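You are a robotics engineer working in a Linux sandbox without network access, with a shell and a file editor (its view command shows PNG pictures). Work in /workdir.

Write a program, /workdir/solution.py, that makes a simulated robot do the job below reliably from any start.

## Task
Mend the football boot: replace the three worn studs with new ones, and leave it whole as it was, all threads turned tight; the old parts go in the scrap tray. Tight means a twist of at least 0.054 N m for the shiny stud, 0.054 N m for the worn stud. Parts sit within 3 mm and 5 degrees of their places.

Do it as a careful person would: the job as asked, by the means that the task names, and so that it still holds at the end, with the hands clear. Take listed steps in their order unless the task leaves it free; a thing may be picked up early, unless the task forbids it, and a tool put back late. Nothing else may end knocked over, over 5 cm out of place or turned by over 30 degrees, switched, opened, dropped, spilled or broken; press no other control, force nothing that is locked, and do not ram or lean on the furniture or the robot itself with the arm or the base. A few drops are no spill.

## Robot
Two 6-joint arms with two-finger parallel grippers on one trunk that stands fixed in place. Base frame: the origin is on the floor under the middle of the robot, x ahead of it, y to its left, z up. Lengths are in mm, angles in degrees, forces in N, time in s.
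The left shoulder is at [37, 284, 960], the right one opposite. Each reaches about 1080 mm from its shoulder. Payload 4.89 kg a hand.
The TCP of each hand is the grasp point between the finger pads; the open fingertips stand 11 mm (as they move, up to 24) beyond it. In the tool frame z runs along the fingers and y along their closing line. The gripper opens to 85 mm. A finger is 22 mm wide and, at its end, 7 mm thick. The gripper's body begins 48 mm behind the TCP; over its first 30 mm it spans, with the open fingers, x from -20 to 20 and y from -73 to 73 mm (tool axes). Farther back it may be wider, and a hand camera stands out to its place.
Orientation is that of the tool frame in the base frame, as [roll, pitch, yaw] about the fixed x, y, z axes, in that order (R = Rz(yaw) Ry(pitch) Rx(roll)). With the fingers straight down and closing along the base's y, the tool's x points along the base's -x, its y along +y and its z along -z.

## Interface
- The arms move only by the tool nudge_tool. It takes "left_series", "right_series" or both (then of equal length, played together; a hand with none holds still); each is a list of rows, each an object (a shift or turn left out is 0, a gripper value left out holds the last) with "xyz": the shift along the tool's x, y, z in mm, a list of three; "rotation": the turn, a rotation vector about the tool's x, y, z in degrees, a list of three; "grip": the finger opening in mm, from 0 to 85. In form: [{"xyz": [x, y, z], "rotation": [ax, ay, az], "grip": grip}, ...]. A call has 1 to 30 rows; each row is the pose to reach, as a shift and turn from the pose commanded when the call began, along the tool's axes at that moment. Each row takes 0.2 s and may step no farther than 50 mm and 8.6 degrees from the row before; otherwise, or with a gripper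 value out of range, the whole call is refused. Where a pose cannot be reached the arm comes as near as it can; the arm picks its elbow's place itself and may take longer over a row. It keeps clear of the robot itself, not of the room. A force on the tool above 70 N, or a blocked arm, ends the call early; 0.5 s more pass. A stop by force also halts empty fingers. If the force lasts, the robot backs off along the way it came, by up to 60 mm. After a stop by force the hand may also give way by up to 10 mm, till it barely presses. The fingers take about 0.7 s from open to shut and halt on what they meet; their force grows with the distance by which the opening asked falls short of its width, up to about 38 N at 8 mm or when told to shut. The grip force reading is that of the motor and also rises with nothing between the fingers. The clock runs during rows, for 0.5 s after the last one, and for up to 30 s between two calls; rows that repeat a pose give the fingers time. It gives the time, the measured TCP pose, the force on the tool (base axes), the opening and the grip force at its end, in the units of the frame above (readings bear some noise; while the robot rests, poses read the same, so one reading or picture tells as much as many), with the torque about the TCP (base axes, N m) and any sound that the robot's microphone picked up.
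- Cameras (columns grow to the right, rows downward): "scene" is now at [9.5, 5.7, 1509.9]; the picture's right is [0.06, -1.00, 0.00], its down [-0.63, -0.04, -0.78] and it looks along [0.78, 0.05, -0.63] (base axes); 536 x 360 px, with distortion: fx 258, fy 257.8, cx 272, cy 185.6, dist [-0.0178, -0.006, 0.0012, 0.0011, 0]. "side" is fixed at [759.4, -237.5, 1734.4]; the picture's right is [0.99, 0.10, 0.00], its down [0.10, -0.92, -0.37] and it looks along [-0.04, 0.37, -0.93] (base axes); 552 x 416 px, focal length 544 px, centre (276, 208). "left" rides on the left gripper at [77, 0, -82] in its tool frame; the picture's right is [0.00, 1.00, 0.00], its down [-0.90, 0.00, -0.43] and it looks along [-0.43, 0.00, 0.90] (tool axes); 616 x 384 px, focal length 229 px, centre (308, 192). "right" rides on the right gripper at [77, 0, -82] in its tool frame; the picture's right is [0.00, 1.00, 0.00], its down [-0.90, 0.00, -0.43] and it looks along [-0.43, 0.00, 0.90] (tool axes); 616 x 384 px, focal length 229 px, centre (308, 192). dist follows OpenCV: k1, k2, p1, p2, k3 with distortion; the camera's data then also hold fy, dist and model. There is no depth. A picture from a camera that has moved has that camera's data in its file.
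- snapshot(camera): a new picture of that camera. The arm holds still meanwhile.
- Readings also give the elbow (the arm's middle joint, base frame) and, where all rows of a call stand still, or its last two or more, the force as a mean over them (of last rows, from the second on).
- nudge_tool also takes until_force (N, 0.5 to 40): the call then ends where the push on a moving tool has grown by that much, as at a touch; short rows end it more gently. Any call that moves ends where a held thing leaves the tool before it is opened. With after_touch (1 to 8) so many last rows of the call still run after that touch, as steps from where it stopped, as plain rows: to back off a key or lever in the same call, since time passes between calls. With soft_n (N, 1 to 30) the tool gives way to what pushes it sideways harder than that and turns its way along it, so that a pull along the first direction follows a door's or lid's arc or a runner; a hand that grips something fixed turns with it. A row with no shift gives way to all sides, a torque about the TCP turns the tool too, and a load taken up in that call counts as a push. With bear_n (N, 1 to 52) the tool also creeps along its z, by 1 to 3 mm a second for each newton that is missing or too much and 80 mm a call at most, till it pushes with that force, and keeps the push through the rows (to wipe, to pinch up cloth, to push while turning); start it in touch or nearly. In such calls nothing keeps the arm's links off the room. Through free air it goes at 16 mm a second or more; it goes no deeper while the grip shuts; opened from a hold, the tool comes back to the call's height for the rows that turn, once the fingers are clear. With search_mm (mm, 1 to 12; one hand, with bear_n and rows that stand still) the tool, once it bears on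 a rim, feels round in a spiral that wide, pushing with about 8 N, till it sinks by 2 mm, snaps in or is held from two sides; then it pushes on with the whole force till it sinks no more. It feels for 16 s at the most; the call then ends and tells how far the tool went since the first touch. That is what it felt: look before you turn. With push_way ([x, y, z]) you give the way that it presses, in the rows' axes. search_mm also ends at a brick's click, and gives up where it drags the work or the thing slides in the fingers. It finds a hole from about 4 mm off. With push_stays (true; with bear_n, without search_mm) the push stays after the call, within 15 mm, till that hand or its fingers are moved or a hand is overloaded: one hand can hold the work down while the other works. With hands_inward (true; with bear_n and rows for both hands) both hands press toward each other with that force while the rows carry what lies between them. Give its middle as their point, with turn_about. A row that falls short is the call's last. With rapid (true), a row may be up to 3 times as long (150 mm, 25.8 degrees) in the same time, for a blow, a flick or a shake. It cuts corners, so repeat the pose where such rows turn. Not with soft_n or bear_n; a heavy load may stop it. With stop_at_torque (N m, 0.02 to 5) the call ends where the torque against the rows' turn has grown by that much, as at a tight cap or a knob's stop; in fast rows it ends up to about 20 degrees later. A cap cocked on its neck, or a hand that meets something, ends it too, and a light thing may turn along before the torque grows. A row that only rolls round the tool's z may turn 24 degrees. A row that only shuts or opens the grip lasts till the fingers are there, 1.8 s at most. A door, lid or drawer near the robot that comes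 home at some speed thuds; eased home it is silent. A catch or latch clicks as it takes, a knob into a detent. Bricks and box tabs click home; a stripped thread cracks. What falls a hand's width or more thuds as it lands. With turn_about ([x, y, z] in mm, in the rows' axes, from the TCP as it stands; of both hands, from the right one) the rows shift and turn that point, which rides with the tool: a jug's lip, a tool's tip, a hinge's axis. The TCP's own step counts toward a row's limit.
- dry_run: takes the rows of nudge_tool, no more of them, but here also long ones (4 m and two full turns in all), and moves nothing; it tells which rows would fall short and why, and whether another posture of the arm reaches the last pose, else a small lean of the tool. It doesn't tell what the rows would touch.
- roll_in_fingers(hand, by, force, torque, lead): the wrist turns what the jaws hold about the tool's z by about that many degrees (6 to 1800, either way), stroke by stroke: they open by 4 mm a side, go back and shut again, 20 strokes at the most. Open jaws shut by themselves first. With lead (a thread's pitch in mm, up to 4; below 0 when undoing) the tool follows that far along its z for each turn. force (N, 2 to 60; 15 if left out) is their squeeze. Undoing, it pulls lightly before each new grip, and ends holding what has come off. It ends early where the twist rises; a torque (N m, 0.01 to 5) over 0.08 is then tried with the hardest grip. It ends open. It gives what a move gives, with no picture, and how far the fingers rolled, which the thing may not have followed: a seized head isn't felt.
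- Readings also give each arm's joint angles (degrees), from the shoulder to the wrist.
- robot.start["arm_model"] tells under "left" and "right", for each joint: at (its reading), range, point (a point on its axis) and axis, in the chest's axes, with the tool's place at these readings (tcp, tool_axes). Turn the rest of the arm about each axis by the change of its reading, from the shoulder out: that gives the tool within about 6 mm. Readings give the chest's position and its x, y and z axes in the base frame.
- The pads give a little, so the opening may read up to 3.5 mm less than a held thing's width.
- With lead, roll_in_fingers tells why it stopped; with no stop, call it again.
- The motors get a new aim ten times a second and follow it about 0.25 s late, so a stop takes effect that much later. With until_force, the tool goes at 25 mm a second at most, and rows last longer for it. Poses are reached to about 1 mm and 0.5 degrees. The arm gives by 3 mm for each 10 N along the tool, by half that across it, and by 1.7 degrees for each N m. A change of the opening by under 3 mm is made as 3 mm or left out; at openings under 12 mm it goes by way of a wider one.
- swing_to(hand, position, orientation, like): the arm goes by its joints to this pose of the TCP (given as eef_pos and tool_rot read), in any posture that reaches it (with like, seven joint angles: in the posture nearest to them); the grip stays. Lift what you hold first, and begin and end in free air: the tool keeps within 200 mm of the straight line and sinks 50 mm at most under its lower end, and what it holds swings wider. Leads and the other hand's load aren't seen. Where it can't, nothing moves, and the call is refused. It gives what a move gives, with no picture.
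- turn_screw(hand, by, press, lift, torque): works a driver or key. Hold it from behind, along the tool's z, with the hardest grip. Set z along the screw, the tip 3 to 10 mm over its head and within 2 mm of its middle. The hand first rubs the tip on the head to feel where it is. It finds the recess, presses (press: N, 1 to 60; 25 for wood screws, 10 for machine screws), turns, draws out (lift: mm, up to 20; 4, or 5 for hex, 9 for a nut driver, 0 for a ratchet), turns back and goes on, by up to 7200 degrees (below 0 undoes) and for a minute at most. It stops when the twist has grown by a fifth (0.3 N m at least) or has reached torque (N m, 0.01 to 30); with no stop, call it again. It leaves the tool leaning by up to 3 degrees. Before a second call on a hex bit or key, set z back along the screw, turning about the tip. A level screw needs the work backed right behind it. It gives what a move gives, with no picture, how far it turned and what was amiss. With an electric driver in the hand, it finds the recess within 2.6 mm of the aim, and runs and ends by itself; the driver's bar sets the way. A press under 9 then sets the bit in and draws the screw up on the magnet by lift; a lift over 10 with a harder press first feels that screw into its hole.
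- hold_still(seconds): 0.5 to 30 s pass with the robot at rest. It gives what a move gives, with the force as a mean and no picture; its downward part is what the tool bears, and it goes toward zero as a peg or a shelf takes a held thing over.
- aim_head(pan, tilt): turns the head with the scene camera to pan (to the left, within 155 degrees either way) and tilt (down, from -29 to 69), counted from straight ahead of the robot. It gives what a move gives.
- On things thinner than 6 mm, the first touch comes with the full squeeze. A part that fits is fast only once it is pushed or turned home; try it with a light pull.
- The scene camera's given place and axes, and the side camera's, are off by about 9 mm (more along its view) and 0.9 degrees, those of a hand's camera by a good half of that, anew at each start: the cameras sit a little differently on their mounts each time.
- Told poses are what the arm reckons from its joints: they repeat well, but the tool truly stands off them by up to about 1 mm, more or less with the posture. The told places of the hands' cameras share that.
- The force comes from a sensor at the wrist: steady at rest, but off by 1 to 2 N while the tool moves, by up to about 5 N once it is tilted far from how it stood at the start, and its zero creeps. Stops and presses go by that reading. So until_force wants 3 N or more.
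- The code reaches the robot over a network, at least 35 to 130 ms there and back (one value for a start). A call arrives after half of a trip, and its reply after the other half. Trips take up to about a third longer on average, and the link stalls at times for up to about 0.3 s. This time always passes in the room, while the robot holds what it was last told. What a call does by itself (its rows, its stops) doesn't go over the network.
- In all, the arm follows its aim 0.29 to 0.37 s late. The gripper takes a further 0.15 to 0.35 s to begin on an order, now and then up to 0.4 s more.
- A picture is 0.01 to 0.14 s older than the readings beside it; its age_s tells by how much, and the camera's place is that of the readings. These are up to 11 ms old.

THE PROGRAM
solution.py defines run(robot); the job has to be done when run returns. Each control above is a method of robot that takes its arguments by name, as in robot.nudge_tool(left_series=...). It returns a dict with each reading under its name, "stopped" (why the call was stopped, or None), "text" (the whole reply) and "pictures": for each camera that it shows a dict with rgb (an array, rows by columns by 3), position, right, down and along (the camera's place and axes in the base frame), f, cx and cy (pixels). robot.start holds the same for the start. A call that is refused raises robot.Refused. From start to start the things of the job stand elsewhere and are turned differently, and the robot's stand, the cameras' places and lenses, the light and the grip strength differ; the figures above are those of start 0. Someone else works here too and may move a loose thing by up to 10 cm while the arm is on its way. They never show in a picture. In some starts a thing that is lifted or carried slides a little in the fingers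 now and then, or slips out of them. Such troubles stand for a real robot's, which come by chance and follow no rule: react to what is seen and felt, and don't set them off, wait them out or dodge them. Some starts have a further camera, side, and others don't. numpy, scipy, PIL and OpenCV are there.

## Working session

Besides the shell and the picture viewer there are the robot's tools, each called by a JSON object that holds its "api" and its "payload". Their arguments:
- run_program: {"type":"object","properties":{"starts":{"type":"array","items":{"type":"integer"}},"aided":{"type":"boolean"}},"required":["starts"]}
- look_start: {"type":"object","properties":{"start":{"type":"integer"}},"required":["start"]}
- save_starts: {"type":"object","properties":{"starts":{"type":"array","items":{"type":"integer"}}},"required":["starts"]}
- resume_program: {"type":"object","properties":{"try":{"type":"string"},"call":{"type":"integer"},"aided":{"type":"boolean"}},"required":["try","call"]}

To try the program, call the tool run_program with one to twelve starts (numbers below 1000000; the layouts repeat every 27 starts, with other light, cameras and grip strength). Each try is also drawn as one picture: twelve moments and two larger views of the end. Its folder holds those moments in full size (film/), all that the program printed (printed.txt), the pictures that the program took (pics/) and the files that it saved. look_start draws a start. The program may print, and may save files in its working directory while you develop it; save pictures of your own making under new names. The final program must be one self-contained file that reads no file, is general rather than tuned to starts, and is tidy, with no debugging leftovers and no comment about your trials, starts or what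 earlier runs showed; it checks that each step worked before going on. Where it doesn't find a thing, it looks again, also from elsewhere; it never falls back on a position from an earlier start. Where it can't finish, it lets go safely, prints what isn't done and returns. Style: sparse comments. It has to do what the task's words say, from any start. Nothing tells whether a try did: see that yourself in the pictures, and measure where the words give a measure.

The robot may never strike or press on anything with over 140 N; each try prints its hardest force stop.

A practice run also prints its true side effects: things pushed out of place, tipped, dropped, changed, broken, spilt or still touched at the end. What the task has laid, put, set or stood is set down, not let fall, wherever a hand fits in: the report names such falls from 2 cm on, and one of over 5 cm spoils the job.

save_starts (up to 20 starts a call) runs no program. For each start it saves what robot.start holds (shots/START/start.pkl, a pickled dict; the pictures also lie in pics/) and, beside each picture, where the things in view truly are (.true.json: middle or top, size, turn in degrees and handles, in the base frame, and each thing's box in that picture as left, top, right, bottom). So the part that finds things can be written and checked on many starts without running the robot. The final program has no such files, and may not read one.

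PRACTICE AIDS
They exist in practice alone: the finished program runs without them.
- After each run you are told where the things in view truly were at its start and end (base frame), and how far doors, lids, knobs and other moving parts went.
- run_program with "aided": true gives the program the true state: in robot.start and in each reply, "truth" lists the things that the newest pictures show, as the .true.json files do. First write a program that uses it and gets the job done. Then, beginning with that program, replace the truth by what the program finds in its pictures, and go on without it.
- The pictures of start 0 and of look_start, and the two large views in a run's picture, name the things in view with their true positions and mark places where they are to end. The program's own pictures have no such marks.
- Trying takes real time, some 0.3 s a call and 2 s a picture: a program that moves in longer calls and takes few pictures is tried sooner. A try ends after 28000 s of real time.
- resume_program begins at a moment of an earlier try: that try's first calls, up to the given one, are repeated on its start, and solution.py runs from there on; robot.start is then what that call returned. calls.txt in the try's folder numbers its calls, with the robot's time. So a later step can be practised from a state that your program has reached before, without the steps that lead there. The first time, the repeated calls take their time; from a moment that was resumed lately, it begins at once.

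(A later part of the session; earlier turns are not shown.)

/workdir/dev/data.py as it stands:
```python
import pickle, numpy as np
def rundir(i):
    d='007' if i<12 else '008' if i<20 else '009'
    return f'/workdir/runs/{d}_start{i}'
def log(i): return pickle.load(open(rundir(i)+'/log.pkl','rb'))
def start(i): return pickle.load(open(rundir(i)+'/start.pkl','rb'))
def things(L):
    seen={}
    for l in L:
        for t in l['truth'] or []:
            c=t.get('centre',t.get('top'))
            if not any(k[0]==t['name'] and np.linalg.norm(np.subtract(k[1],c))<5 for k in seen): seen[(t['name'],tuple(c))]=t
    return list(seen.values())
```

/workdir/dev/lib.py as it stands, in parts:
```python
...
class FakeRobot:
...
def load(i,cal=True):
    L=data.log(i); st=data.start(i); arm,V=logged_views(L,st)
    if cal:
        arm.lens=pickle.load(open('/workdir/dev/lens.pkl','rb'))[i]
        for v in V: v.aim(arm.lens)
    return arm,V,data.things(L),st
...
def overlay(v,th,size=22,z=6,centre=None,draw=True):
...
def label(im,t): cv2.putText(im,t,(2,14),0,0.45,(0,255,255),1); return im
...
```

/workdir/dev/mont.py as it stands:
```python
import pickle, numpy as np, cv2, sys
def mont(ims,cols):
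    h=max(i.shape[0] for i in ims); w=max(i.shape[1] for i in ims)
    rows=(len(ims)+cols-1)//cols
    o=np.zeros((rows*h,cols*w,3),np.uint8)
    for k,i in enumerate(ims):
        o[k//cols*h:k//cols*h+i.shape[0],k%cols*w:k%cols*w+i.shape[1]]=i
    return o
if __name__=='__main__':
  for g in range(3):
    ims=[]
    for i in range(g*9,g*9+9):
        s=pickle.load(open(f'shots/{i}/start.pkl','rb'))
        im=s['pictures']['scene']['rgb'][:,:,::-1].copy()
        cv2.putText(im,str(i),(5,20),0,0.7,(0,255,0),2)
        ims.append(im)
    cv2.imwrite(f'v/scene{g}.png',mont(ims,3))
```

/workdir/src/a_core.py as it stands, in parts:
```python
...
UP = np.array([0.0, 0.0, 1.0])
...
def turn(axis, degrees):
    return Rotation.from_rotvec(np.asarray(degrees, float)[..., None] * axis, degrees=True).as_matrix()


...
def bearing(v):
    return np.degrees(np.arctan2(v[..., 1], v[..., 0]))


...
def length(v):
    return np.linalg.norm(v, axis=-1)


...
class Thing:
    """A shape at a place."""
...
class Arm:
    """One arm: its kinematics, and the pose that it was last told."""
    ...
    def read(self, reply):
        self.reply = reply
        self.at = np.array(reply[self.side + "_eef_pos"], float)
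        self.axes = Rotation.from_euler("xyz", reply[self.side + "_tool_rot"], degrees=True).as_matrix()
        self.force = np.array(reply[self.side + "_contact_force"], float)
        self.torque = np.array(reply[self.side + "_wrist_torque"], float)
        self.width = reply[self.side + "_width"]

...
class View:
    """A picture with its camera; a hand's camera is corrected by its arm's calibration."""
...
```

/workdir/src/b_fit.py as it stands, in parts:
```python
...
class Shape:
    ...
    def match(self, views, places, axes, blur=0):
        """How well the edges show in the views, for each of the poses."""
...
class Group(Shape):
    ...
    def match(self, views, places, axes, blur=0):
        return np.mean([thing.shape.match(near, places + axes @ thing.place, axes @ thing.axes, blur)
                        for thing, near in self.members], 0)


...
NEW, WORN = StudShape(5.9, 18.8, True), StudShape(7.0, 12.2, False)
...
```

```bash
cd /workdir; grep -v "^   twist\|^survey.*xx" runs/014_start0/printed.txt | cut -c1-200 | head -190
```

```text
== [0] t=0.0 glance
== [1] t=0.0 <lambda>
survey left 14 [ -0.3  -6.2 -10.   -0.6   0.4  -0. ] boss 901.4 mat 741.5 {'plate': array([795.,  15.]), 'rack': array([ 817., -106.]), 'tray': array([818., 153.])} [('w', 830.3, 43.4), ('w', 715.6, -
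== [32] t=50.8 take_out
   track 4 1.00 [ 0.2 -0.1] -0.1
strokes left [890.2 -13.7 901.4] sweep 124 lean 26 t 55.9
   grip 2160 w16.0 e-0.3 F[ 1.8 -3.5 -1.3]
   grip 2160 w16.0 e-0.0 F[ 0.6 -1.  -1.5]
   pull 5.3
   pull 5.2
   pull 3.0
   pull 0.8
out at -67
set down True 0.0 [820.4 154.  780.2]
== [146] t=336.0 take_out
   track 4 0.90 [-0.6 -0.5] -0.1
strokes left [830.1  42.9 901.4] sweep 340 lean 0 t 343.8
   grip 2160 w16.0 e0.4 F[ 0.9  1.  -0.4]
   grip 2160 w16.0 e0.2 F[ 0.2  0.  -0.2]
   pull 3.4
   pull 0.1
out at -242
set down True -0.7 [845.6 154.5 776.8]
== [210] t=481.0 take_out
   track 3 0.93 [ 0.5 -0.4] 0.2
strokes left [715.7  -6.4 901.4] sweep 336 lean 0 t 486.8
   grip 2160 w16.0 e-0.1 F[ 0.4  0.  -0.1]
   grip 2160 w16.0 e-0.2 F[-3.1  0.6 -0.2]
   pull 5.9
   pull 0.0
out at -236
set down True -0.4 [790.4 154.  776.6]
== [274] t=623.0 supply
   track 3 1.00 [0.5 1. ] 0.2
survey right 14 [-5.4  1.4 -2.7 -0.7 -0.2  0.3] boss 901.4 mat 741.5 {'plate': array([796.,  15.]), 'rack': array([ 818., -105.]), 'tray': array([818., 154.])} [('e', 831.4, 43.8), ('e', 715.9, -5.7),
   loose new table [817.3 -56.9 750.1] t107 1.04; new table [ 859.  -143.1  749.3] t90 0.99; new table [ 824.9 -146.6  749.4] t90 0.95; new table [ 718.8 -156.   750.1] t83 0.44;
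   loose new table [ 770.3 -164.3  750.7] t90 0.48;
   loose new table [ 824.5 -147.   750. ] t90 1.15;
   loose new table [ 858.8 -143.2  749. ] t90 1.01; new table [ 824.7 -146.6  748.7] t90 0.84;
      true err [-0.4 -0.6 -0.3] tilt 90
pick [ 824.7 -146.6  748.7] merit 6.4 lean 1 open 29 short -0.8 True [-0.9  0.5  0.6]
   held 0.99 w24.0 [ 7.7  7.2 18.4] [-0.23 -0.97 -0.05] moved [-0.4 -0.1  0.2] 2
      true centre err (tool) [-0.6  0.7  0.3] tilt 91 mine 88
set down True -1.0 [697.9 118.6 767. ]
== [350] t=805.9 supply
   loose new table [699.5 123.8 749.8] t90 0.89;
      true err [-0.6 -0.4  0.8] tilt 90
pick [699.5 123.8 749.8] merit 6.0 lean 52 open 29 short -1.0 False [1.  0.6 0.5]
   track 2 0.90 [-0.7 -0.8] -0.2
   held 1.52 w18.4 [ 0.9 -0.2 26.6] [ 0.54  0.04 -0.84] moved [ 1.9  0.2 -0.2] 6
      true centre err (tool) [ 1.5  0.8 -1. ] tilt 52 mine 49
   held 1.30 w18.4 [-1.3  0.  26.4] [ 0.66 -0.01 -0.75] moved [-2.2  0.2 -0.2] 9
      true centre err (tool) [-0.   0.6 -0.6] tilt 5 mine 9
insert (0, 0) True [0.2 0.4 1.4] sweep 60 lean 41 [ 0.8  0.7 -0.9]
   pull 5.2
== [384] t=876.0 drive_home
   track 2 0.90 [0.1 0.1] -0.1
   stud in: 1.14 [0.1 0.6 0.1] flat -11
strokes left [890.3 -13.7 901.4] sweep 124 lean 26 t 880.6
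   grip 60 w16.0 e-0.0 F[ 0.1  1.5 -0.3]
   grip 60 w16.0 e-0.1 F[ 0.6  1.5 -0.2]
   pull 6.2
tight at 2155
== [492] t=1131.4 supply
   loose new table [ 858.8 -143.1  749. ] t90 0.97;
      true err [-0.3 -0.1 -0. ] tilt 90
pick [ 858.8 -143.1  749. ] merit 13.4 lean 1 open 33 short -0.5 False [-1.2  0.3  2.6]
   held 1.25 w24.4 [ 2.3  7.1 17.9] [-0.03 -0.99  0.11] moved [-1.8  0.9  1.1] 7
      true centre err (tool) [-2.2  0.4  2.5] tilt 91 mine 97
set down True -3.0 [700.7 121.8 766. ]
== [515] t=1195.9 supply
   loose new table [700.1 125.5 749.2] t90 0.98;
      true err [-0.   0.3  0.2] tilt 90
pick [700.1 125.5 749.2] merit 5.6 lean 52 open 29 short -1.0 False [1.1 0.  1. ]
   track 4 0.86 [-0.6 -0.6] -0.1
   held 0.98 w16.4 [-2.2  0.2 28.7] [ 0.7  -0.03 -0.71] moved [-1.1  0.4  0.7] 7
      true centre err (tool) [-0.8 -0.5  0.1] tilt 55 mine 56
   held 1.22 w16.4 [-3.5  0.1 30.3] [ 0.68 -0.03 -0.73] moved [-1.3 -0.   1.7] 1
      true centre err (tool) [-1.1  0.2  0.9] tilt 4 mine 1
insert (0, 0) True [ 0.2  0.5 -0.2] sweep 80 lean 43 [ 1.2  0.6 -1.3]
   pull 8.7
== [552] t=1274.1 drive_home
   track 4 0.89 [0.5 0.8] 0.1
   stud in: 1.07 [-0.2 -0.3 -0.5] flat 2
strokes left [830.8  43.3 901.4] sweep 340 lean 0 t 1278.6
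   grip 80 w16.0 e-0.2 F[0.7 0.  0.2]
   grip 80 w16.0 e0.2 F[0.6 0.6 0.1]
   pull 3.7
tight at 2165
== [643] t=1445.1 supply
   loose new table [816.4 -57.  749.8] t106 1.02;
      true err [-0.2  0.8  0.1] tilt 106
pick [816.4 -57.  749.8] merit 7.5 lean 16 open 33 short -0.6 False [0.2 0.8 3.2]
   held 1.13 w16.0 [-11.3  -0.3  20.4] [1.   0.06 0.03] moved [-0.3  3.6 -0.1] 22
      true centre err (tool) [-4.  -0.5  5.3] tilt 113 mine 108
set down False -4.8 [697.  124.4 766.7]
== [665] t=1504.2 supply
   loose new table [696.1 120.  749.4] t90 0.99;
      true err [-0.  -0.2  0.4] tilt 90
pick [696.1 120.  749.4] merit 5.8 lean 52 open 29 short -1.1 False [ 1.2 -0.2  0.8]
Trouble: too little of the boot is in view
set down True -0.1 [677.3 129.9 767.7]
== [692] t=1565.3 <lambda>
   track 5 0.89 [-0.5 -0.6] 0.2
survey left 12 [ -0.3  -6.2 -10.   -0.6   0.4  -0. ] boss 901.4 mat 741.5 {'plate': array([795.,  14.]), 'rack': array([ 817., -106.]), 'tray': array([818., 155.])} [('s', 829.9, 42.3), ('e', 714.8, -
== [717] t=1606.1 supply
   loose new table [686.8 124.  749.2] t90 1.02;
      true err [-0.5 -0.4  0.2] tilt 90
pick [686.8 124.  749.2] merit 7.7 lean 60 open 29 short -1.0 False [0.5 0.6 1.1]
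   track 2 0.96 [-0.   0.7] 0.2
   held 0.89 w18.4 [-1.7 -0.1 28.1] [-0.49  0.01 -0.87] moved [-0.6 -0.3  1.8] 1
      true centre err (tool) [-1.3  0.8  2.1] tilt 49 mine 48
   held 0.88 w18.4 [ 0.9 -0.  28.7] [-0.77  0.01 -0.64] moved [2.6 0.  0.6] 21
      true centre err (tool) [-0.   0.7  3.8] tilt 1 mine 21
insert (0, 0) True [ 0.2  0.2 -1.4] sweep 80 lean 50 [ 0.  -2.3 -1.6]
   pull 2.8
   [752] heard: thud
== [753] t=1673.6 drive_home
   track 3 0.84 [ 0.2 -0.6] -0.4
   stud in: 0.23 [-1.5  3.3 -0.8] flat 1
Trouble: a new stud did not stay in its socket
== [758] t=1680.6 <lambda>
   track 5 0.87 [-0.  1.] 0.0
survey left 12 [ -0.3  -6.2 -10.   -0.6   0.4  -0. ] boss 901.4 mat 741.5 {'plate': array([795.,  15.]), 'rack': array([ 817., -106.]), 'tray': array([818., 154.])} [('s', 830.2, 43.0), ('e', 715.0, -
== [783] t=1714.6 supply
   loose
   loose new table [ 916.6 -165.1  750.1] t90 0.54; new table [ 900.7 -165.4  750. ] t90 0.53;
   loose
   loose new plate [692.2  63.4 765.1] t110 0.49; new plate [749.   -9.4 768.1] t66 0.48;
   loose
   loose
   loose new table [ 683.9 -140.2  752.5] t0 0.60;
   loose new table [ 683.1 -140.1  750.6] t180 0.97;
      true err [-1.9  0.9 -1.5] tilt 166
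pick [ 683.1 -140.1  750.6] merit 13.3 lean 1 open 29 short -0.7 False [-0.8  0.3  2.2]
   held 0.90 w20.0 [-3.5 -1.9  6.5] [-0.17  0.37  0.91] moved [-1.2 -1.7 -1.4] 23
      true centre err (tool) [-0.3 -0.3  0.2] tilt 161 mine 157
set down True -0.1 [ 671.2 -104.7  766.6]
== [862] t=1903.8 supply
   loose new table [ 672.1 -105.5  749.6] t108 0.87;
      true err [-0.1 -0.8 -0.2] tilt 105
pick [ 672.1 -105.5  749.6] merit 13.4 lean 3 open 33 short -0.9 False [-1.2 -0.2  2.5]
   held 1.12 w24.0 [ 3.5 -7.3 16. ] [-0.01  0.98  0.21] moved [-0.6  0.3  0.9] 5
      true centre err (tool) [-0.3 -0.7  0.9] tilt 103 mine 105
set down True -0.8 [679.2 -88.4 766.7]
== [881] t=1946.1 supply
   loose new table [678.5 -92.4 749.7] t90 1.05;
      true err [0.4 0.4 0.7] tilt 90
pick [678.5 -92.4 749.7] merit 7.9 lean 60 open 29 short -0.6 True [-0.7 -0.1  0.7]
Trouble: too little of the boot is in view
set down True -0.1 [679.5 131.6 769.8]
== [905] t=1995.9 <lambda>
   track 5 1.02 [0.4 0. ] 0.3
survey right 12 [-5.4  1.4 -2.7 -0.7 -0.2  0.3] boss 901.4 mat 741.5 {'plate': array([795.,  15.]), 'rack': array([ 817., -105.]), 'tray': array([818., 154.])} [('s', 830.5, 43.1), ('e', 715.5, -5.8),
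== [930] t=2037.8 supply
   loose new table [684.9 124.  748.8] t90 0.92;
      true err [-0.3 -0.3 -0.2] tilt 90
pick [684.9 124.  748.8] merit 5.4 lean 52 open 29 short -1.2 False [0.6 0.4 1.1]
Trouble: too little of the boot is in view
set down True 1.2 [678.4 130.4 769.5]
== [957] t=2092.9 <lambda>
   track 5 0.86 [-0.6 -0.8] -0.1
survey left 12 [ -0.3  -6.2 -10.   -0.6   0.4  -0. ] boss 901.4 mat 741.5 {'plate': array([795.,  14.]), 'rack': array([ 817., -106.]), 'tray': array([818., 154.])} [('s', 829.9, 42.3), ('e', 714.9, -
== [982] t=2132.1 supply
   loose
   loose new table [ 911.8 -165.5  750. ] t90 0.54;
   loose
   loose new plate [691.9  63.4 764.8] t111 0.52; new plate [741.7  -8.6 767.1] t61 0.48; new plate [691.9  38.7 765.3] t103 0.47;
   loose
   loose new table [690.2 129.5 749.2] t88 1.15;
   loose new table [ 912.5 -165.7  750.1] t90 0.53;
   loose
   loose new table [689.8 129.7 749.9] t88 1.04;
   loose new table [ 915.3 -165.5  750.4] t90 0.54;
   loose
   loose new table [ 792.8 -152.1  753.4] t57 0.60;
   loose
   loose new table [690.6 129.6 749.4] t90 1.06;
   loose new table [ 913.  -165.4  750.1] t90 0.54;
   loose
   loose new table [ 791.7 -155.   748.9] t90 0.59;
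   loose
Trouble: no stud is where it was seen
== [1143] t=2486.6 <lambda>
   track 5 1.02 [0.7 1. ] 0.0
survey right 12 [-5.4  1.4 -2.7 -0.7 -0.2  0.3] boss 901.4 mat 741.5 {'plate': array([795.,  15.]), 'rack': array([ 818., -105.]), 'tray': array([818., 154.])} [('s', 830.6, 43.3), ('e', 715.6, -5.6),
== [1168] t=2522.7 supply
   loose new table [690.  129.7 749.2] t90 0.97; new plate [692.7  61.7 765. ] t108 0.47; new plate [703.7  27.8 767.8] t126 0.43; new plate [694.8   6.8 765.4] t90 0.42;
   loose
   loose
```

```bash
cd /workdir; grep -v "^survey" runs/014_start0/printed.txt | cut -c1-170 | sed -n '185,275p'
```

```text
   loose new table [690.6 129.6 749.4] t90 1.06;
   loose new table [ 913.  -165.4  750.1] t90 0.54;
   loose
   loose new table [ 791.7 -155.   748.9] t90 0.59;
   loose
Trouble: no stud is where it was seen
== [1143] t=2486.6 <lambda>
   track 5 1.02 [0.7 1. ] 0.0
== [1168] t=2522.7 supply
   loose new table [690.  129.7 749.2] t90 0.97; new plate [692.7  61.7 765. ] t108 0.47; new plate [703.7  27.8 767.8] t126 0.43; new plate [694.8   6.8 765.4] t90 0.42;
   loose
   loose
   loose new table [689.2 128.3 750. ] t87 1.08;
   loose new table [ 915.6 -165.5  750.3] t90 0.55;
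   loose
   loose new table [ 792.2 -154.5  749.9] t90 0.57;
   loose
   loose new table [690.3 129.8 749.3] t90 0.97; new plate [691.8   2.1 765.8] t89 0.43; new plate [692.2  51.9 763.8] t108 0.43;
   loose
   loose
   loose new table [ 900.6 -165.2  749.6] t90 0.54; new table [ 921.  -165.4  749.8] t90 0.53; new table [ 878.8 -165.4  749.7] t90 0.43;
   loose
   loose new table [689.7 129.  749.7] t87 1.13;
   loose new table [ 900.6 -164.9  749.1] t90 0.55; new table [ 921.5 -165.6  749.4] t90 0.51; new table [ 878.4 -165.1  749.6] t90 0.45;
   loose
Trouble: no stud is where it was seen
== [1300] t=2826.3 <lambda>
   track 5 0.94 [-0.1  0.1] 0.0
== [1329] t=2872.2 supply
   loose new plate [692.3  48.6 765.2] t104 0.48; new plate [692.3  63.5 765.3] t110 0.46;
   loose new table [ 749.1 -156.6  748.5] t88 0.48; new table [ 716.3 -156.   749.8] t81 0.45;
   loose
   loose new table [690.  129.7 749.4] t90 0.97; new plate [692.   50.5 764. ] t107 0.47; new plate [691.3   4.3 765.4] t89 0.43;
   loose
   loose
   loose new table [ 901.4 -165.1  749.4] t90 0.55; new table [ 876.8 -164.9  749.2] t90 0.42;
   loose
   loose new plate [690.7  63.2 765.5] t110 0.48;
   loose
   loose
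   loose new table [ 776.  -155.3  748.5] t90 0.61;
   loose new table [690.4 128.8 749.2] t90 0.85; new plate [720.2  16.9 766. ] t120 0.45;
   loose new table [689.4 128.4 750.1] t87 0.99;
   loose new table [ 914.5 -164.9  749.9] t90 0.53; new table [ 880.4 -165.3  749.7] t90 0.43;
   loose
   loose new table [ 778.  -154.8  749.1] t90 0.61; new plate [721.3  14.5 765.5] t117 0.59;
   loose
   loose new table [ 907.2 -165.2  749.9] t90 0.53;
   loose
   loose new table [ 797.4 -151.5  753.7] t57 0.62;
   loose new table [690.3 128.9 749.2] t90 0.82; new plate [718.5  18.9 768.3] t128 0.44;
Trouble: no stud is where it was seen
== [1548] t=3340.9 <lambda>
   track 5 0.86 [-0.1 -0.2] -0.1
== [1573] t=3373.9 supply
   loose new table [689.4 128.3 750.2] t90 0.97;
   loose new table [ 915.8 -165.4  749.8] t90 0.53;
   loose
   loose new table [ 795.5 -153.7  751.2] t122 0.54;
   loose new table [690.4 128.8 748.9] t90 0.83; new plate [717.7  20.  768.8] t126 0.42;
   loose new table [690.3 129.4 749.1] t90 0.86; new tray [820.9 158.1 756.8] t36 0.55; new tray [790.7 154.8 758.3] t18 0.53; new tray [845.  154.8 757.9] t0 0.50;
   loose new tray [821.1 157.8 757.1] t35 0.57; new tray [845.2 154.9 757.5] t0 0.53; new tray [790.1 154.4 758. ] t0 0.46;
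      true err [-0.9 -0.6  3.1] tilt 0
pick [790.1 154.4 758. ] merit 11.7 lean 12 open 25 short -1.2 True [-0.3  0.2  0.9]
Trouble: too little of the boot is in view
set down True 1.6 [670.1 -92.  770.7]
== [1666] t=3569.6 <lambda>
   track 5 0.90 [-0.3 -0. ] -0.2
== [1691] t=3605.6 supply
   loose new table [681.1 -95.5 751.9] t37 0.68;
      true err [-2.5 -1.3  2.2] tilt 40
pick [681.1 -95.5 751.9] merit 13.3 lean 36 open 29 short -0.7 True [-0.9  0.   0.7]
   track 2 0.83 [-0.2 -0.4] 0.1
   held 0.66 w16.0 [ 2.4  0.5 23.4] [ 0.37 -0.1  -0.92] moved [-2.7  1.2 -1.3] 21
      true centre err (tool) [ 1.9  0.2 -4.1] tilt 37 mine 50
   held 0.61 w16.0 [ 0.9  0.6 24.4] [ 0.21 -0.15 -0.97] moved [-1.5  0.1  1.1] 10
      true centre err (tool) [-0.1 -0.7 -3. ] tilt 19 mine 10
insert (0, 0) True [-0.1  0.2  1.1] sweep 80 lean 15 [-1.1 -0.3  0.9]
   pull 2.0
insert (3, 0) True [ 0.  -0.1  1.6] sweep 80 lean 15 [-2.  -1.5  0.5]
   pull 3.3
== [1734] t=3699.4 drive_home
   track 5 0.86 [0.6 0.5] -0.1
   stud in: 0.72 [ 0.  -0.4  0.9] flat -0
strokes right [715.5  -5.5 901.4] sweep 340 lean 0 t 3703.3
   grip 80 w16.0 e-0.5 F[-1.6 -0.3 -0.1]
   grip 80 w16.0 e-0.5 F[-1.2 -0.4  0. ]
   pull 4.3
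   twist 2231 -0.080 w16.0 [-1.2 -0.6 -0.5]
   twist 2234 -0.105 w16.0 [-1.  -0.3  0.2]
   twist 2236 -0.065 w16.0 [-1.4 -0.5 -0.2]
```

```bash
cd /workdir; grep -v "^survey\|^   track" runs/014_start2/printed.txt | cut -c1-150 | head -150
```

```text
== [0] t=0.0 glance
== [1] t=0.0 <lambda>
== [32] t=48.4 take_out
strokes left [890.6 -13.4 902.7] sweep 124 lean 26 t 53.4
   grip 2160 w16.0 e-0.6 F[ 2.2 -2.2 -1.3]
   grip 2160 w16.0 e0.0 F[ 0.   0.6 -1.2]
   pull 2.8
   pull 2.8
   pull 3.1
   pull 0.3
out at -68
set down True -1.0 [821.3 154.4 780.4]
== [146] t=322.9 take_out
strokes left [831.4  42.8 902.7] sweep 340 lean 0 t 330.7
   grip 2160 w16.0 e0.3 F[1.8 1.9 0.3]
   grip 2160 w16.0 e-0.2 F[ 1.   0.9 -0.9]
   pull 5.5
   pull 0.5
out at -242
set down True -0.9 [791.  155.2 778.2]
== [210] t=466.7 take_out
strokes left [716.6  -5.7 902.7] sweep 336 lean 0 t 471.9
   grip 2160 w16.0 e-0.6 F[-0.5 -1.3 -0.1]
   grip 2160 w16.0 e0.2 F[-2.   0.  -0.5]
   pull 8.6
   pull 0.8
out at -235
set down True 16.1 [792.2 154.8 795.5]
Trouble: something is in the way where a stud was to be laid
set down True -1.8 [666.4 152.9 767.5]
== [279] t=618.1 <lambda>
== [304] t=653.3 supply
   loose new table [886.5 -56.1 750.5] t115 0.91; new rack [ 862.1 -104.8  769.3] t0 0.79; new rack [ 771.9 -105.5  770. ] t0 0.62; new plate [748.3  
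   loose new rack [ 772.  -105.4  770.5] t0 0.62;
      true err [-1.  -0.4  1.6] tilt 0
pick [ 772.  -105.4  770.5] merit 10.0 lean 16 open 25 short -2.1 False [-0.3 -0.8  2.4]
Trouble: too little of the boot is in view
set down True -1.8 [669.3 -79.3 767.9]
== [373] t=796.6 <lambda>
== [398] t=836.6 supply
   loose new table [683.9 -91.6 752.4] t38 0.90;
      true err [-0.5  0.4 -0.3] tilt 40
pick [683.9 -91.6 752.4] merit 12.1 lean 28 open 29 short -1.6 False [-0.8 -0.2  0.5]
   held 1.03 w18.4 [-5.6 -0.2 25.9] [-0.19  0.04 -0.98] moved [-0.5 -0.6  1.7] 3
      true centre err (tool) [-0.8  0.1  1.7] tilt 35 mine 36
   held 0.88 w18.4 [-6.9 -0.3 26.8] [-0.15  0.06 -0.99] moved [-1.3 -0.1  1. ] 3
      true centre err (tool) [-1.6  0.1  2.5] tilt 2 mine 3
insert (0, 0) True [ 0.7  0.5 -2.6] sweep 60 lean 9 [-1.6  2.4  0.7]
   pull 3.6
== [434] t=912.6 drive_home
   stud in: 1.06 [-0.2  0.4 -1.1] flat 3
strokes right [890.8 -13.8 902.7] sweep 124 lean 20 t 918.7
   grip 60 w16.0 e-0.6 F[-1.3 -2.5  0.5]
   grip 60 w16.0 e-0.0 F[-1.2 -1.1  0.6]
   pull 5.6
   twist 2159 0.065 w16.0 [-1.5 -0.9  0.5]
   twist 2160 0.149 w16.4 [-0.9 -1.   0.5]
tight at 2160
== [532] t=1151.5 supply
   loose new table [880.4 -57.8 749.8] t90 0.99; new rack [ 861.6 -104.8  770.3] t0 0.64;
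      true err [-1.4  0.2  1.4] tilt 0
pick [ 861.6 -104.8  770.3] merit 10.8 lean 8 open 25 short -1.9 False [-0.1 -0.2  0.9]
   held 0.78 w16.0 [ 9.6 -0.4 26.7] [-0.06  0.08 -1.  ] moved [ 0.8 -0.3  0.7] 6
      true centre err (tool) [ 0.5  0.5 -0.3] tilt 36 mine 40
   held 0.85 w16.0 [ 9.8 -0.2 28.1] [-0.04  0.04 -1.  ] moved [0.2 0.2 1.4] 2
      true centre err (tool) [ 0.1 -0.6  1.1] tilt 6 mine 2
Trouble: a new stud sits badly in the fingers
set down True -3.0 [685.5 -82.5 771.9]
== [561] t=1219.7 <lambda>
== [586] t=1258.2 supply
   loose new table [693.1 -87.3 752.4] t38 0.81;
      true err [-0.4  0.6 -0.3] tilt 40
pick [693.1 -87.3 752.4] merit 12.2 lean 32 open 29 short -1.6 False [-1.  -0.4  0.8]
   held 1.02 w18.4 [-6.1  0.2 26.2] [-0.13 -0.04 -0.99] moved [-0.2 -0.3  2.2] 3
      true centre err (tool) [-1.3  0.2  2. ] tilt 36 mine 35
   held 0.87 w18.4 [-6.2 -0.4 26.4] [-0.14  0.08 -0.99] moved [-0.1 -0.6  0.2] 7
      true centre err (tool) [-1.3  0.6  3.1] tilt 2 mine 7
insert (0, 0) True [ 0.6 -0.4 -1.9] sweep 80 lean 10 [ 0.4 -1.   0.9]
   pull 3.0
== [621] t=1326.8 drive_home
   stud in: 1.18 [ 0.1 -0.9 -0. ] flat 6
strokes left [831.7  41.8 902.7] sweep 340 lean 0 t 1337.7
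   grip 80 w16.0 e0.8 F[-1.   3.1 -0.8]
   grip 80 w16.0 e0.0 F[-0.1  0.8  0.2]
   pull 5.5
   twist 2230 -0.030 w16.0 [-1.2  1.4 -0.3]
   twist 2232 -0.065 w16.0 [-0.6  1.6 -1.7]
   twist 2234 -0.075 w16.0 [-0.8  1.9 -1.2]
   twist 2235 -0.060 w16.0 [-1.   1.4 -1.1]
   twist 2236 -0.065 w16.0 [-0.2  1.7 -0.7]
   twist 2237 -0.030 w16.0 [-1.   1.7  0.2]
   twist 2238 -0.075 w16.0 [-0.5  1.4 -0.4]
   twist 2239 -0.065 w16.0 [-0.3  1.5 -0.6]
   twist 2240 -0.065 w16.0 [-0.9  1.5 -1.3]
   twist 2241 -0.065 w16.0 [-0.9  1.3 -0.1]
   twist 2242 -0.025 w16.0 [0.3 1.6 0.1]
   twist 2242 0.010 w16.0 [-0.7  1.  -0.7]
   twist 2242 0.046 w16.0 [-0.7  1.5 -0.6]
   twist 2245 0.205 w16.4 [-0.5  2.3 -0.8]
tight at 2245
== [753] t=1555.5 supply
   loose new table [880.5 -57.4 749.4] t90 0.97;
      true err [-1.1  0.3  0.4] tilt 90
Trouble: the fingers find no room beside a stud
== [762] t=1580.9 <lambda>
== [791] t=1619.4 supply
   loose new table [880.7 -57.6 749.6] t90 1.07;
      true err [-0.9  0.1  0.6] tilt 90
pick [880.7 -57.6 749.6] merit 6.7 lean 18 open 33 short -1.8 False [ 0.3 -0.8  1.6]
   held 1.02 w22.4 [-9.9  4.2 24.8] [ 0.79 -0.59 -0.2 ] moved [-1.3 -0.6  0.9] 4
      true centre err (tool) [-0.9 -0.3  1.5] tilt 93 mine 92
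set down False -5.7 [675.3 -84.8 769.1]
== [810] t=1673.8 supply
   loose new table [684.4 -94.9 748.3] t95 0.98;
      true err [-0.   0.4 -0.6] tilt 90
pick [684.4 -94.9 748.3] merit 4.0 lean 60 open 29 short -2.2 False [-0.7 -1.3  1.6]
   held 0.98 w18.4 [-5.1 -0.2 29.6] [-0.46  0.04 -0.89] moved [-1.9 -0.6  1.9] 8
      true centre err (tool) [-2.2 -0.1  2.9] tilt 46 mine 46
   held 0.87 w18.4 [-5.8 -0.  28.4] [-0.31 -0.   -0.95] moved [-0.8  0.2 -1.2] 10
      true centre err (tool) [-1.5 -0.5  0.7] tilt 4 mine 10
insert (0, 0) True [0.4 0.5 1.1] sweep 80 lean 18 [ 1.5 -0.8  1.9]
   pull 0.1
insert (3, 0) True [-0.3 -0.9  0.7] sweep 80 lean 18 [ 1.1 -1.2  1.6]
   pull 0.2
insert (-3, 0) True [-0.1  0.3 -0. ] sweep 80 lean 18 [ 0.6 -1.   1.6]
   pull 3.0
== [860] t=1778.3 drive_home
   stud in: 0.35 [-2.1 -0.7 -0.6] flat 1
Trouble: a new stud did not stay in its socket
== [865] t=1784.4 <lambda>
== [890] t=1820.9 supply
   loose new plate [748.1 -10.  769.6] t64 0.49; new plate [691.8  63.1 766.5] t110 0.44;
   loose
   loose
   loose new plate [738.5  -7.7 765.2] t90 0.43;
   loose
   loose
   loose
   loose
   loose worn table [683.5 150.4 751.1] t37 1.08; worn tray [790.  154.8 757.9] t0 0.77;
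   loose worn tray [790.6 155.7 756.7] t0 1.05; worn tray [819.5 151.9 755.3] t34 0.97; worn table [683.3 150.6 750.9] t38 0.88; new plate [715.9  39.
   loose
   loose worn rack [ 750.9 -123.   772.7] t97 0.52; new plate [693.9  60.8 766.1] t109 0.45;
   loose new plate [709.7  14.1 769.4] t124 0.45; new plate [693.    4.8 766.3] t97 0.43;
Trouble: no stud is where it was seen
== [1009] t=2119.3 <lambda>
== [1034] t=2155.1 supply
   loose
   loose worn rack [ 750.7 -123.   772.8] t96 0.55; new plate [692.6  61.3 767.5] t110 0.47;
   loose
```

```bash
cd /workdir; grep -v "^survey\|^   track\|^   loose" runs/014_start2/printed.txt | cut -c1-150 | sed -n '138,200p'; ls runs/014_start2/pics | wc -l; ls runs/014_start2/pics | head -5; sed -n '36,48p' runs/014_start2/calls.txt | cut -c1-200
```

```text
      true centre err (tool) [0.2 0.2 0.4] tilt 4 mine 5
insert (0, 0) True [0.4 1.1 0.2] sweep 80 lean 42 [3.6 2.  3.2]
   pull 3.6
== [1338] t=2877.3 drive_home
   stud in: 1.18 [ 1.1  0.3 -1.2] flat 1
strokes right [716.1  -5.2 902.7] sweep 340 lean 0 t 2881.8
   grip 80 w16.0 e-0.5 F[-0.1  0.1  1.4]
   grip 80 w16.0 e0.1 F[-0.9 -0.3  1.3]
   pull 5.7
   twist 2152 -0.060 w16.0 [ 0.4 -0.5  0.9]
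   twist 2156 -0.060 w16.0 [ 0.5 -0.4  0.9]
   twist 2157 -0.050 w16.0 [ 0.9 -0.7  0.8]
   twist 2158 -0.085 w16.0 [0.9 0.1 1.2]
   twist 2160 -0.065 w16.0 [0.3 0.2 1.4]
   twist 2160 -0.055 w16.0 [ 0.1 -0.5  1. ]
   twist 2161 -0.020 w16.0 [ 0.9 -0.7  0.7]
   twist 2162 0.045 w16.0 [ 0.2 -0.3  0.8]
   twist 2165 0.195 w16.4 [-0.2 -1.2  0.5]
tight at 2165
== [1435] t=3052.7 clear_away
      true err [ 0.6 -0.4  1.1] tilt 40
pick [683.8 150.2 751.2] merit 13.4 lean 0 open 29 short -2.3 False [-2.7  1.3  0.2]
   held 0.93 w18.0 [-6.   3.6 21.3] [ 0.05 -0.66 -0.75] moved [-1.4  0.4  0.9] 4
      true centre err (tool) [-1.8  0.4 -0.2] tilt 41 mine 42
Trouble: the hand does not get into the tray
set down True -2.1 [697.4 122.5 768.4]
== [1460] t=3107.9 <lambda>
== [1485] t=3144.3 clear_away
      true err [-0.1 -1.   0.7] tilt 40
pick [695.4 115.7 750.8] merit 13.4 lean 0 open 29 short -1.9 False [-2.1  1.7  0.9]
   held 1.11 w18.0 [ 2.7 -3.8 19.9] [-0.03  0.71 -0.71] moved [-1.5 -0.2 -0.8] 6
      true centre err (tool) [-1.5 -0.7 -0.2] tilt 41 mine 45
Trouble: the hand does not get into the tray
set down True -1.5 [681.1 155.  767.6]
== [1512] t=3204.4 <lambda>
== [1538] t=3246.5 clear_away
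      true err [-0.6 -1.3  0.7] tilt 40
pick [681.6 151.4 750.8] merit 13.4 lean 0 open 29 short -2.2 True [-2.9  2.1 -0.2]
   held 0.92 w18.0 [-2.1  3.1 21.4] [ 0.07 -0.61 -0.79] moved [-1.4  0.2  0.7] 5
      true centre err (tool) [-2.6 -0.   0.5] tilt 41 mine 37
set down True -1.4 [844.3 154.5 773. ]
== [1564] t=3298.0 inspect
   stud in: 1.05 [ 0.5  0.2 -1. ] flat 5
   stud in: 1.15 [-0.5  0.4 -0.8] flat 5
   stud in: 1.20 [ 0.2 -0.4 -0.9] flat 3
== [1586] t=3328.5 None
The boot is mended.
wall 3939 cpu 540 sim 3336.1
828
000_left.json
000_left.png
000_right.json
000_right.png
000_scene.json
36 53.5 s snapshot
37 54.8 s nudge_tool
38 58.4 s nudge_tool
39 59.3 s nudge_tool
40 60.3 s nudge_tool
41 61.2 s nudge_tool
42 65.2 s nudge_tool
43 66.2 s nudge_tool
44 67.9 s nudge_tool
45 69.3 s nudge_tool
46 70.2 s nudge_tool
47 71.8 s nudge_tool
48 73.2 s nudge_tool
```

View /workdir/runs/014_start2/film.png

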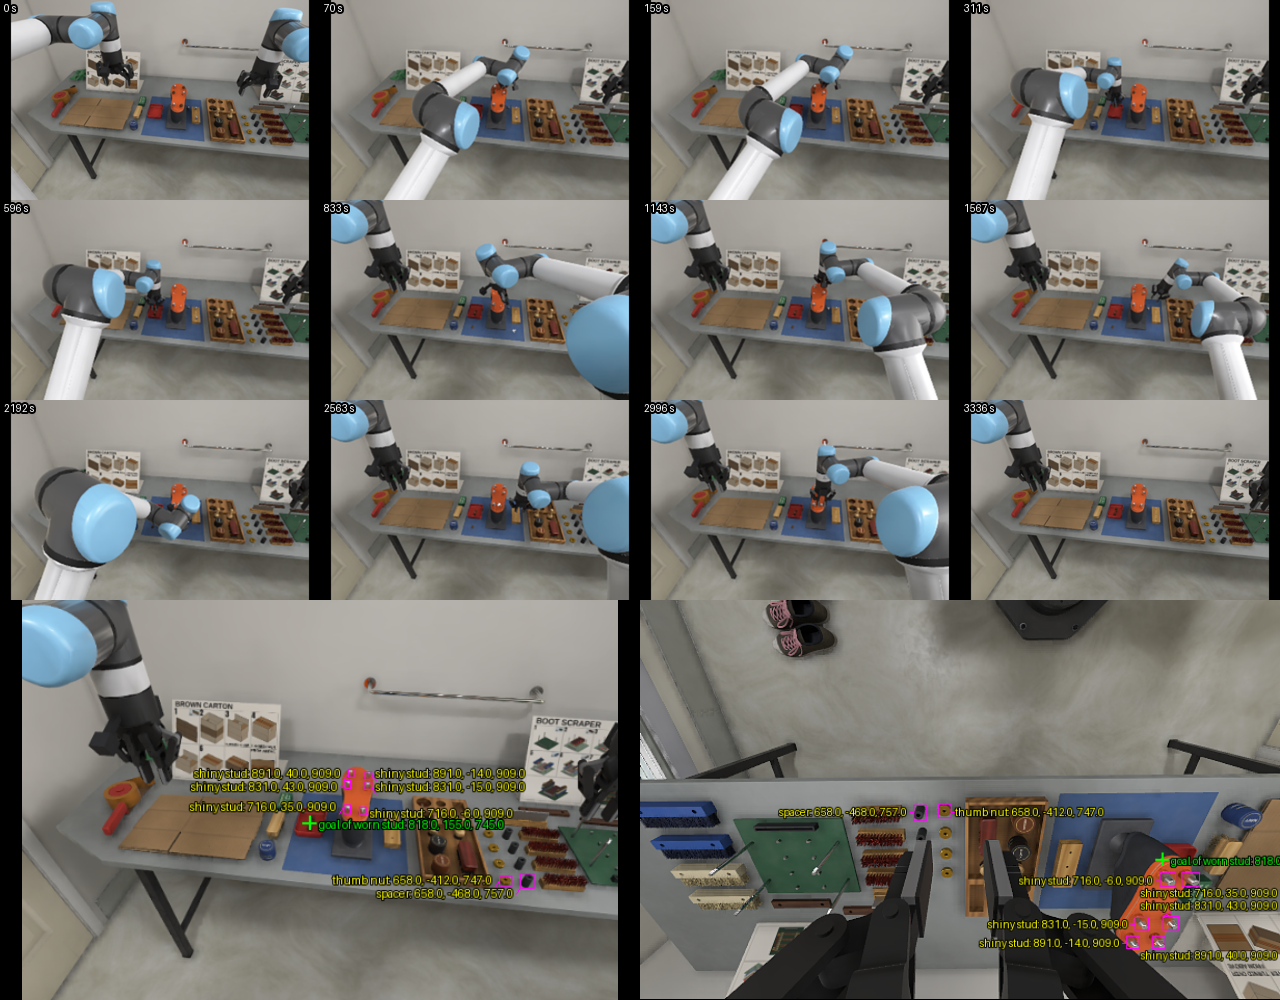

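```bash
cd /workdir/dev; cat >> lib.py <<'E'
import re, os
def runlog(run):
    d='/workdir/runs/'+run; L=pickle.load(open(d+'/log.pkl','rb')); i=int(run.split('start')[1])
    st=data.start(i%27); arms={s:Arm(FakeRobot(st),s) for s in('left','right')}
    for l in open(d+'/printed.txt'):
        m=re.match(r'survey (\w+) \d+ \[(.*?)\]',l)
        if m: arms[m[1]].lens=np.array(m[2].split(),float)
    def view(l):
        a=arms[l['cam']]; a.read(l['state']); f=glob.glob(d+'/pics/%03d_%s.png'%(l['n'],l['cam']))[0]
        v=View({**l['pic'],'rgb':cv2.imread(f)[:,:,::-1].copy()},a); v.truth=l['truth']; v.n=l['n']; return v
    return L,view
def tstuds(l): return [t for t in l['truth'] or [] if 'stud' in t['name'] and 'rack' not in t['name'] and 'centre' in t]
E
ls ../runs/014_start2/pics | sed -n '9,16p'; cat > t_h.py <<'E'
from lib import *
ims=[]
for run in sys.argv[1:]:
    L,view=runlog(run)
    for l in L:
        if l['cam']=='scene': continue
        s=l['state']; at=np.array(s[l['cam']+'_eef_pos']); w=s[l['cam']+'_width']
        near=[t for t in tstuds(l) if length(at-t['centre'])<40]
        if near and w<19 and near[0]['tilt']<12 and near[0]['name'][0]=='s':
            v=view(l); t=near[0]; th=Thing(NEW,np.array(t['centre'])-7*UP,turn(UP,bearing(v.tool[1][:,1])+(30 if w>17.2 else 0)))
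            ims.append(label(overlay(v,th,36,4,draw=False),'%d t%d'%(l['n'],t['tilt']))); ims.append(overlay(v,th,36,4))
cv2.imwrite('/workdir/v/m.png',mont(ims,6))
E
python t_h.py 014_start0 014_start2
```

```text
001_scene.json
001_scene.png
006_left.json
006_left.png
008_left.json
008_left.png
010_left.json
010_left.pngTraceback (most recent call last):
  File "/workdir/dev/t_h.py", line 10, in <module>
    v=view(l); t=near[0]; th=Thing(NEW,np.array(t['centre'])-7*UP,turn(UP,bearing(v.tool[1][:,1])+(30 if w>17.2 else 0)))
  File "/workdir/dev/lib.py", line 59, in view
    a=arms[l['cam']]; a.read(l['state']); f=glob.glob(d+'/pics/%03d_%s.png'%(l['n'],l['cam']))[0]
                                            ~~~~~~~~~~~~~~~~~~~~~~~~~~~~~~~~~~~~~~~~~~~~~~~~~~^^^
IndexError: list index out of range
```

```bash
cd /workdir/dev; ls ../runs/014_start0/pics | sort -n | tail -3;  ls ../runs/014_start0/pics | wc -l; python - <<'E'
import pickle,glob
L=pickle.load(open('/workdir/runs/014_start0/log.pkl','rb')); print(len(L),[l['n'] for l in L[:30]])
import os
print(sorted(int(f.split('_')[0]) for f in os.listdir('/workdir/runs/014_start0/pics') if f.endswith('png'))[:34])
have={int(f.split('_')[0]) for f in os.listdir('/workdir/runs/014_start0/pics') if f.endswith('png')}
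print([l['n'] for l in L if l['n'] not in have][:20])
E
```

```text
2820_right.png
2822_right.json
2822_right.png
1954
973 [1, 5, 7, 9, 11, 13, 15, 17, 19, 21, 23, 25, 27, 29, 31, 34, 36, 138, 140, 148, 150, 202, 204, 212, 214, 266, 268, 278, 280, 282]
[0, 0, 0, 0, 1, 6, 8, 11, 13, 15, 18, 20, 23, 25, 27, 30, 32, 35, 37, 41, 44, 172, 174, 183, 185, 243, 245, 254, 256, 312, 314, 325, 327, 329]
[5, 7, 9, 17, 19, 21, 29, 31, 34, 36, 138, 140, 148, 150, 202, 204, 212, 214, 266, 268]
```

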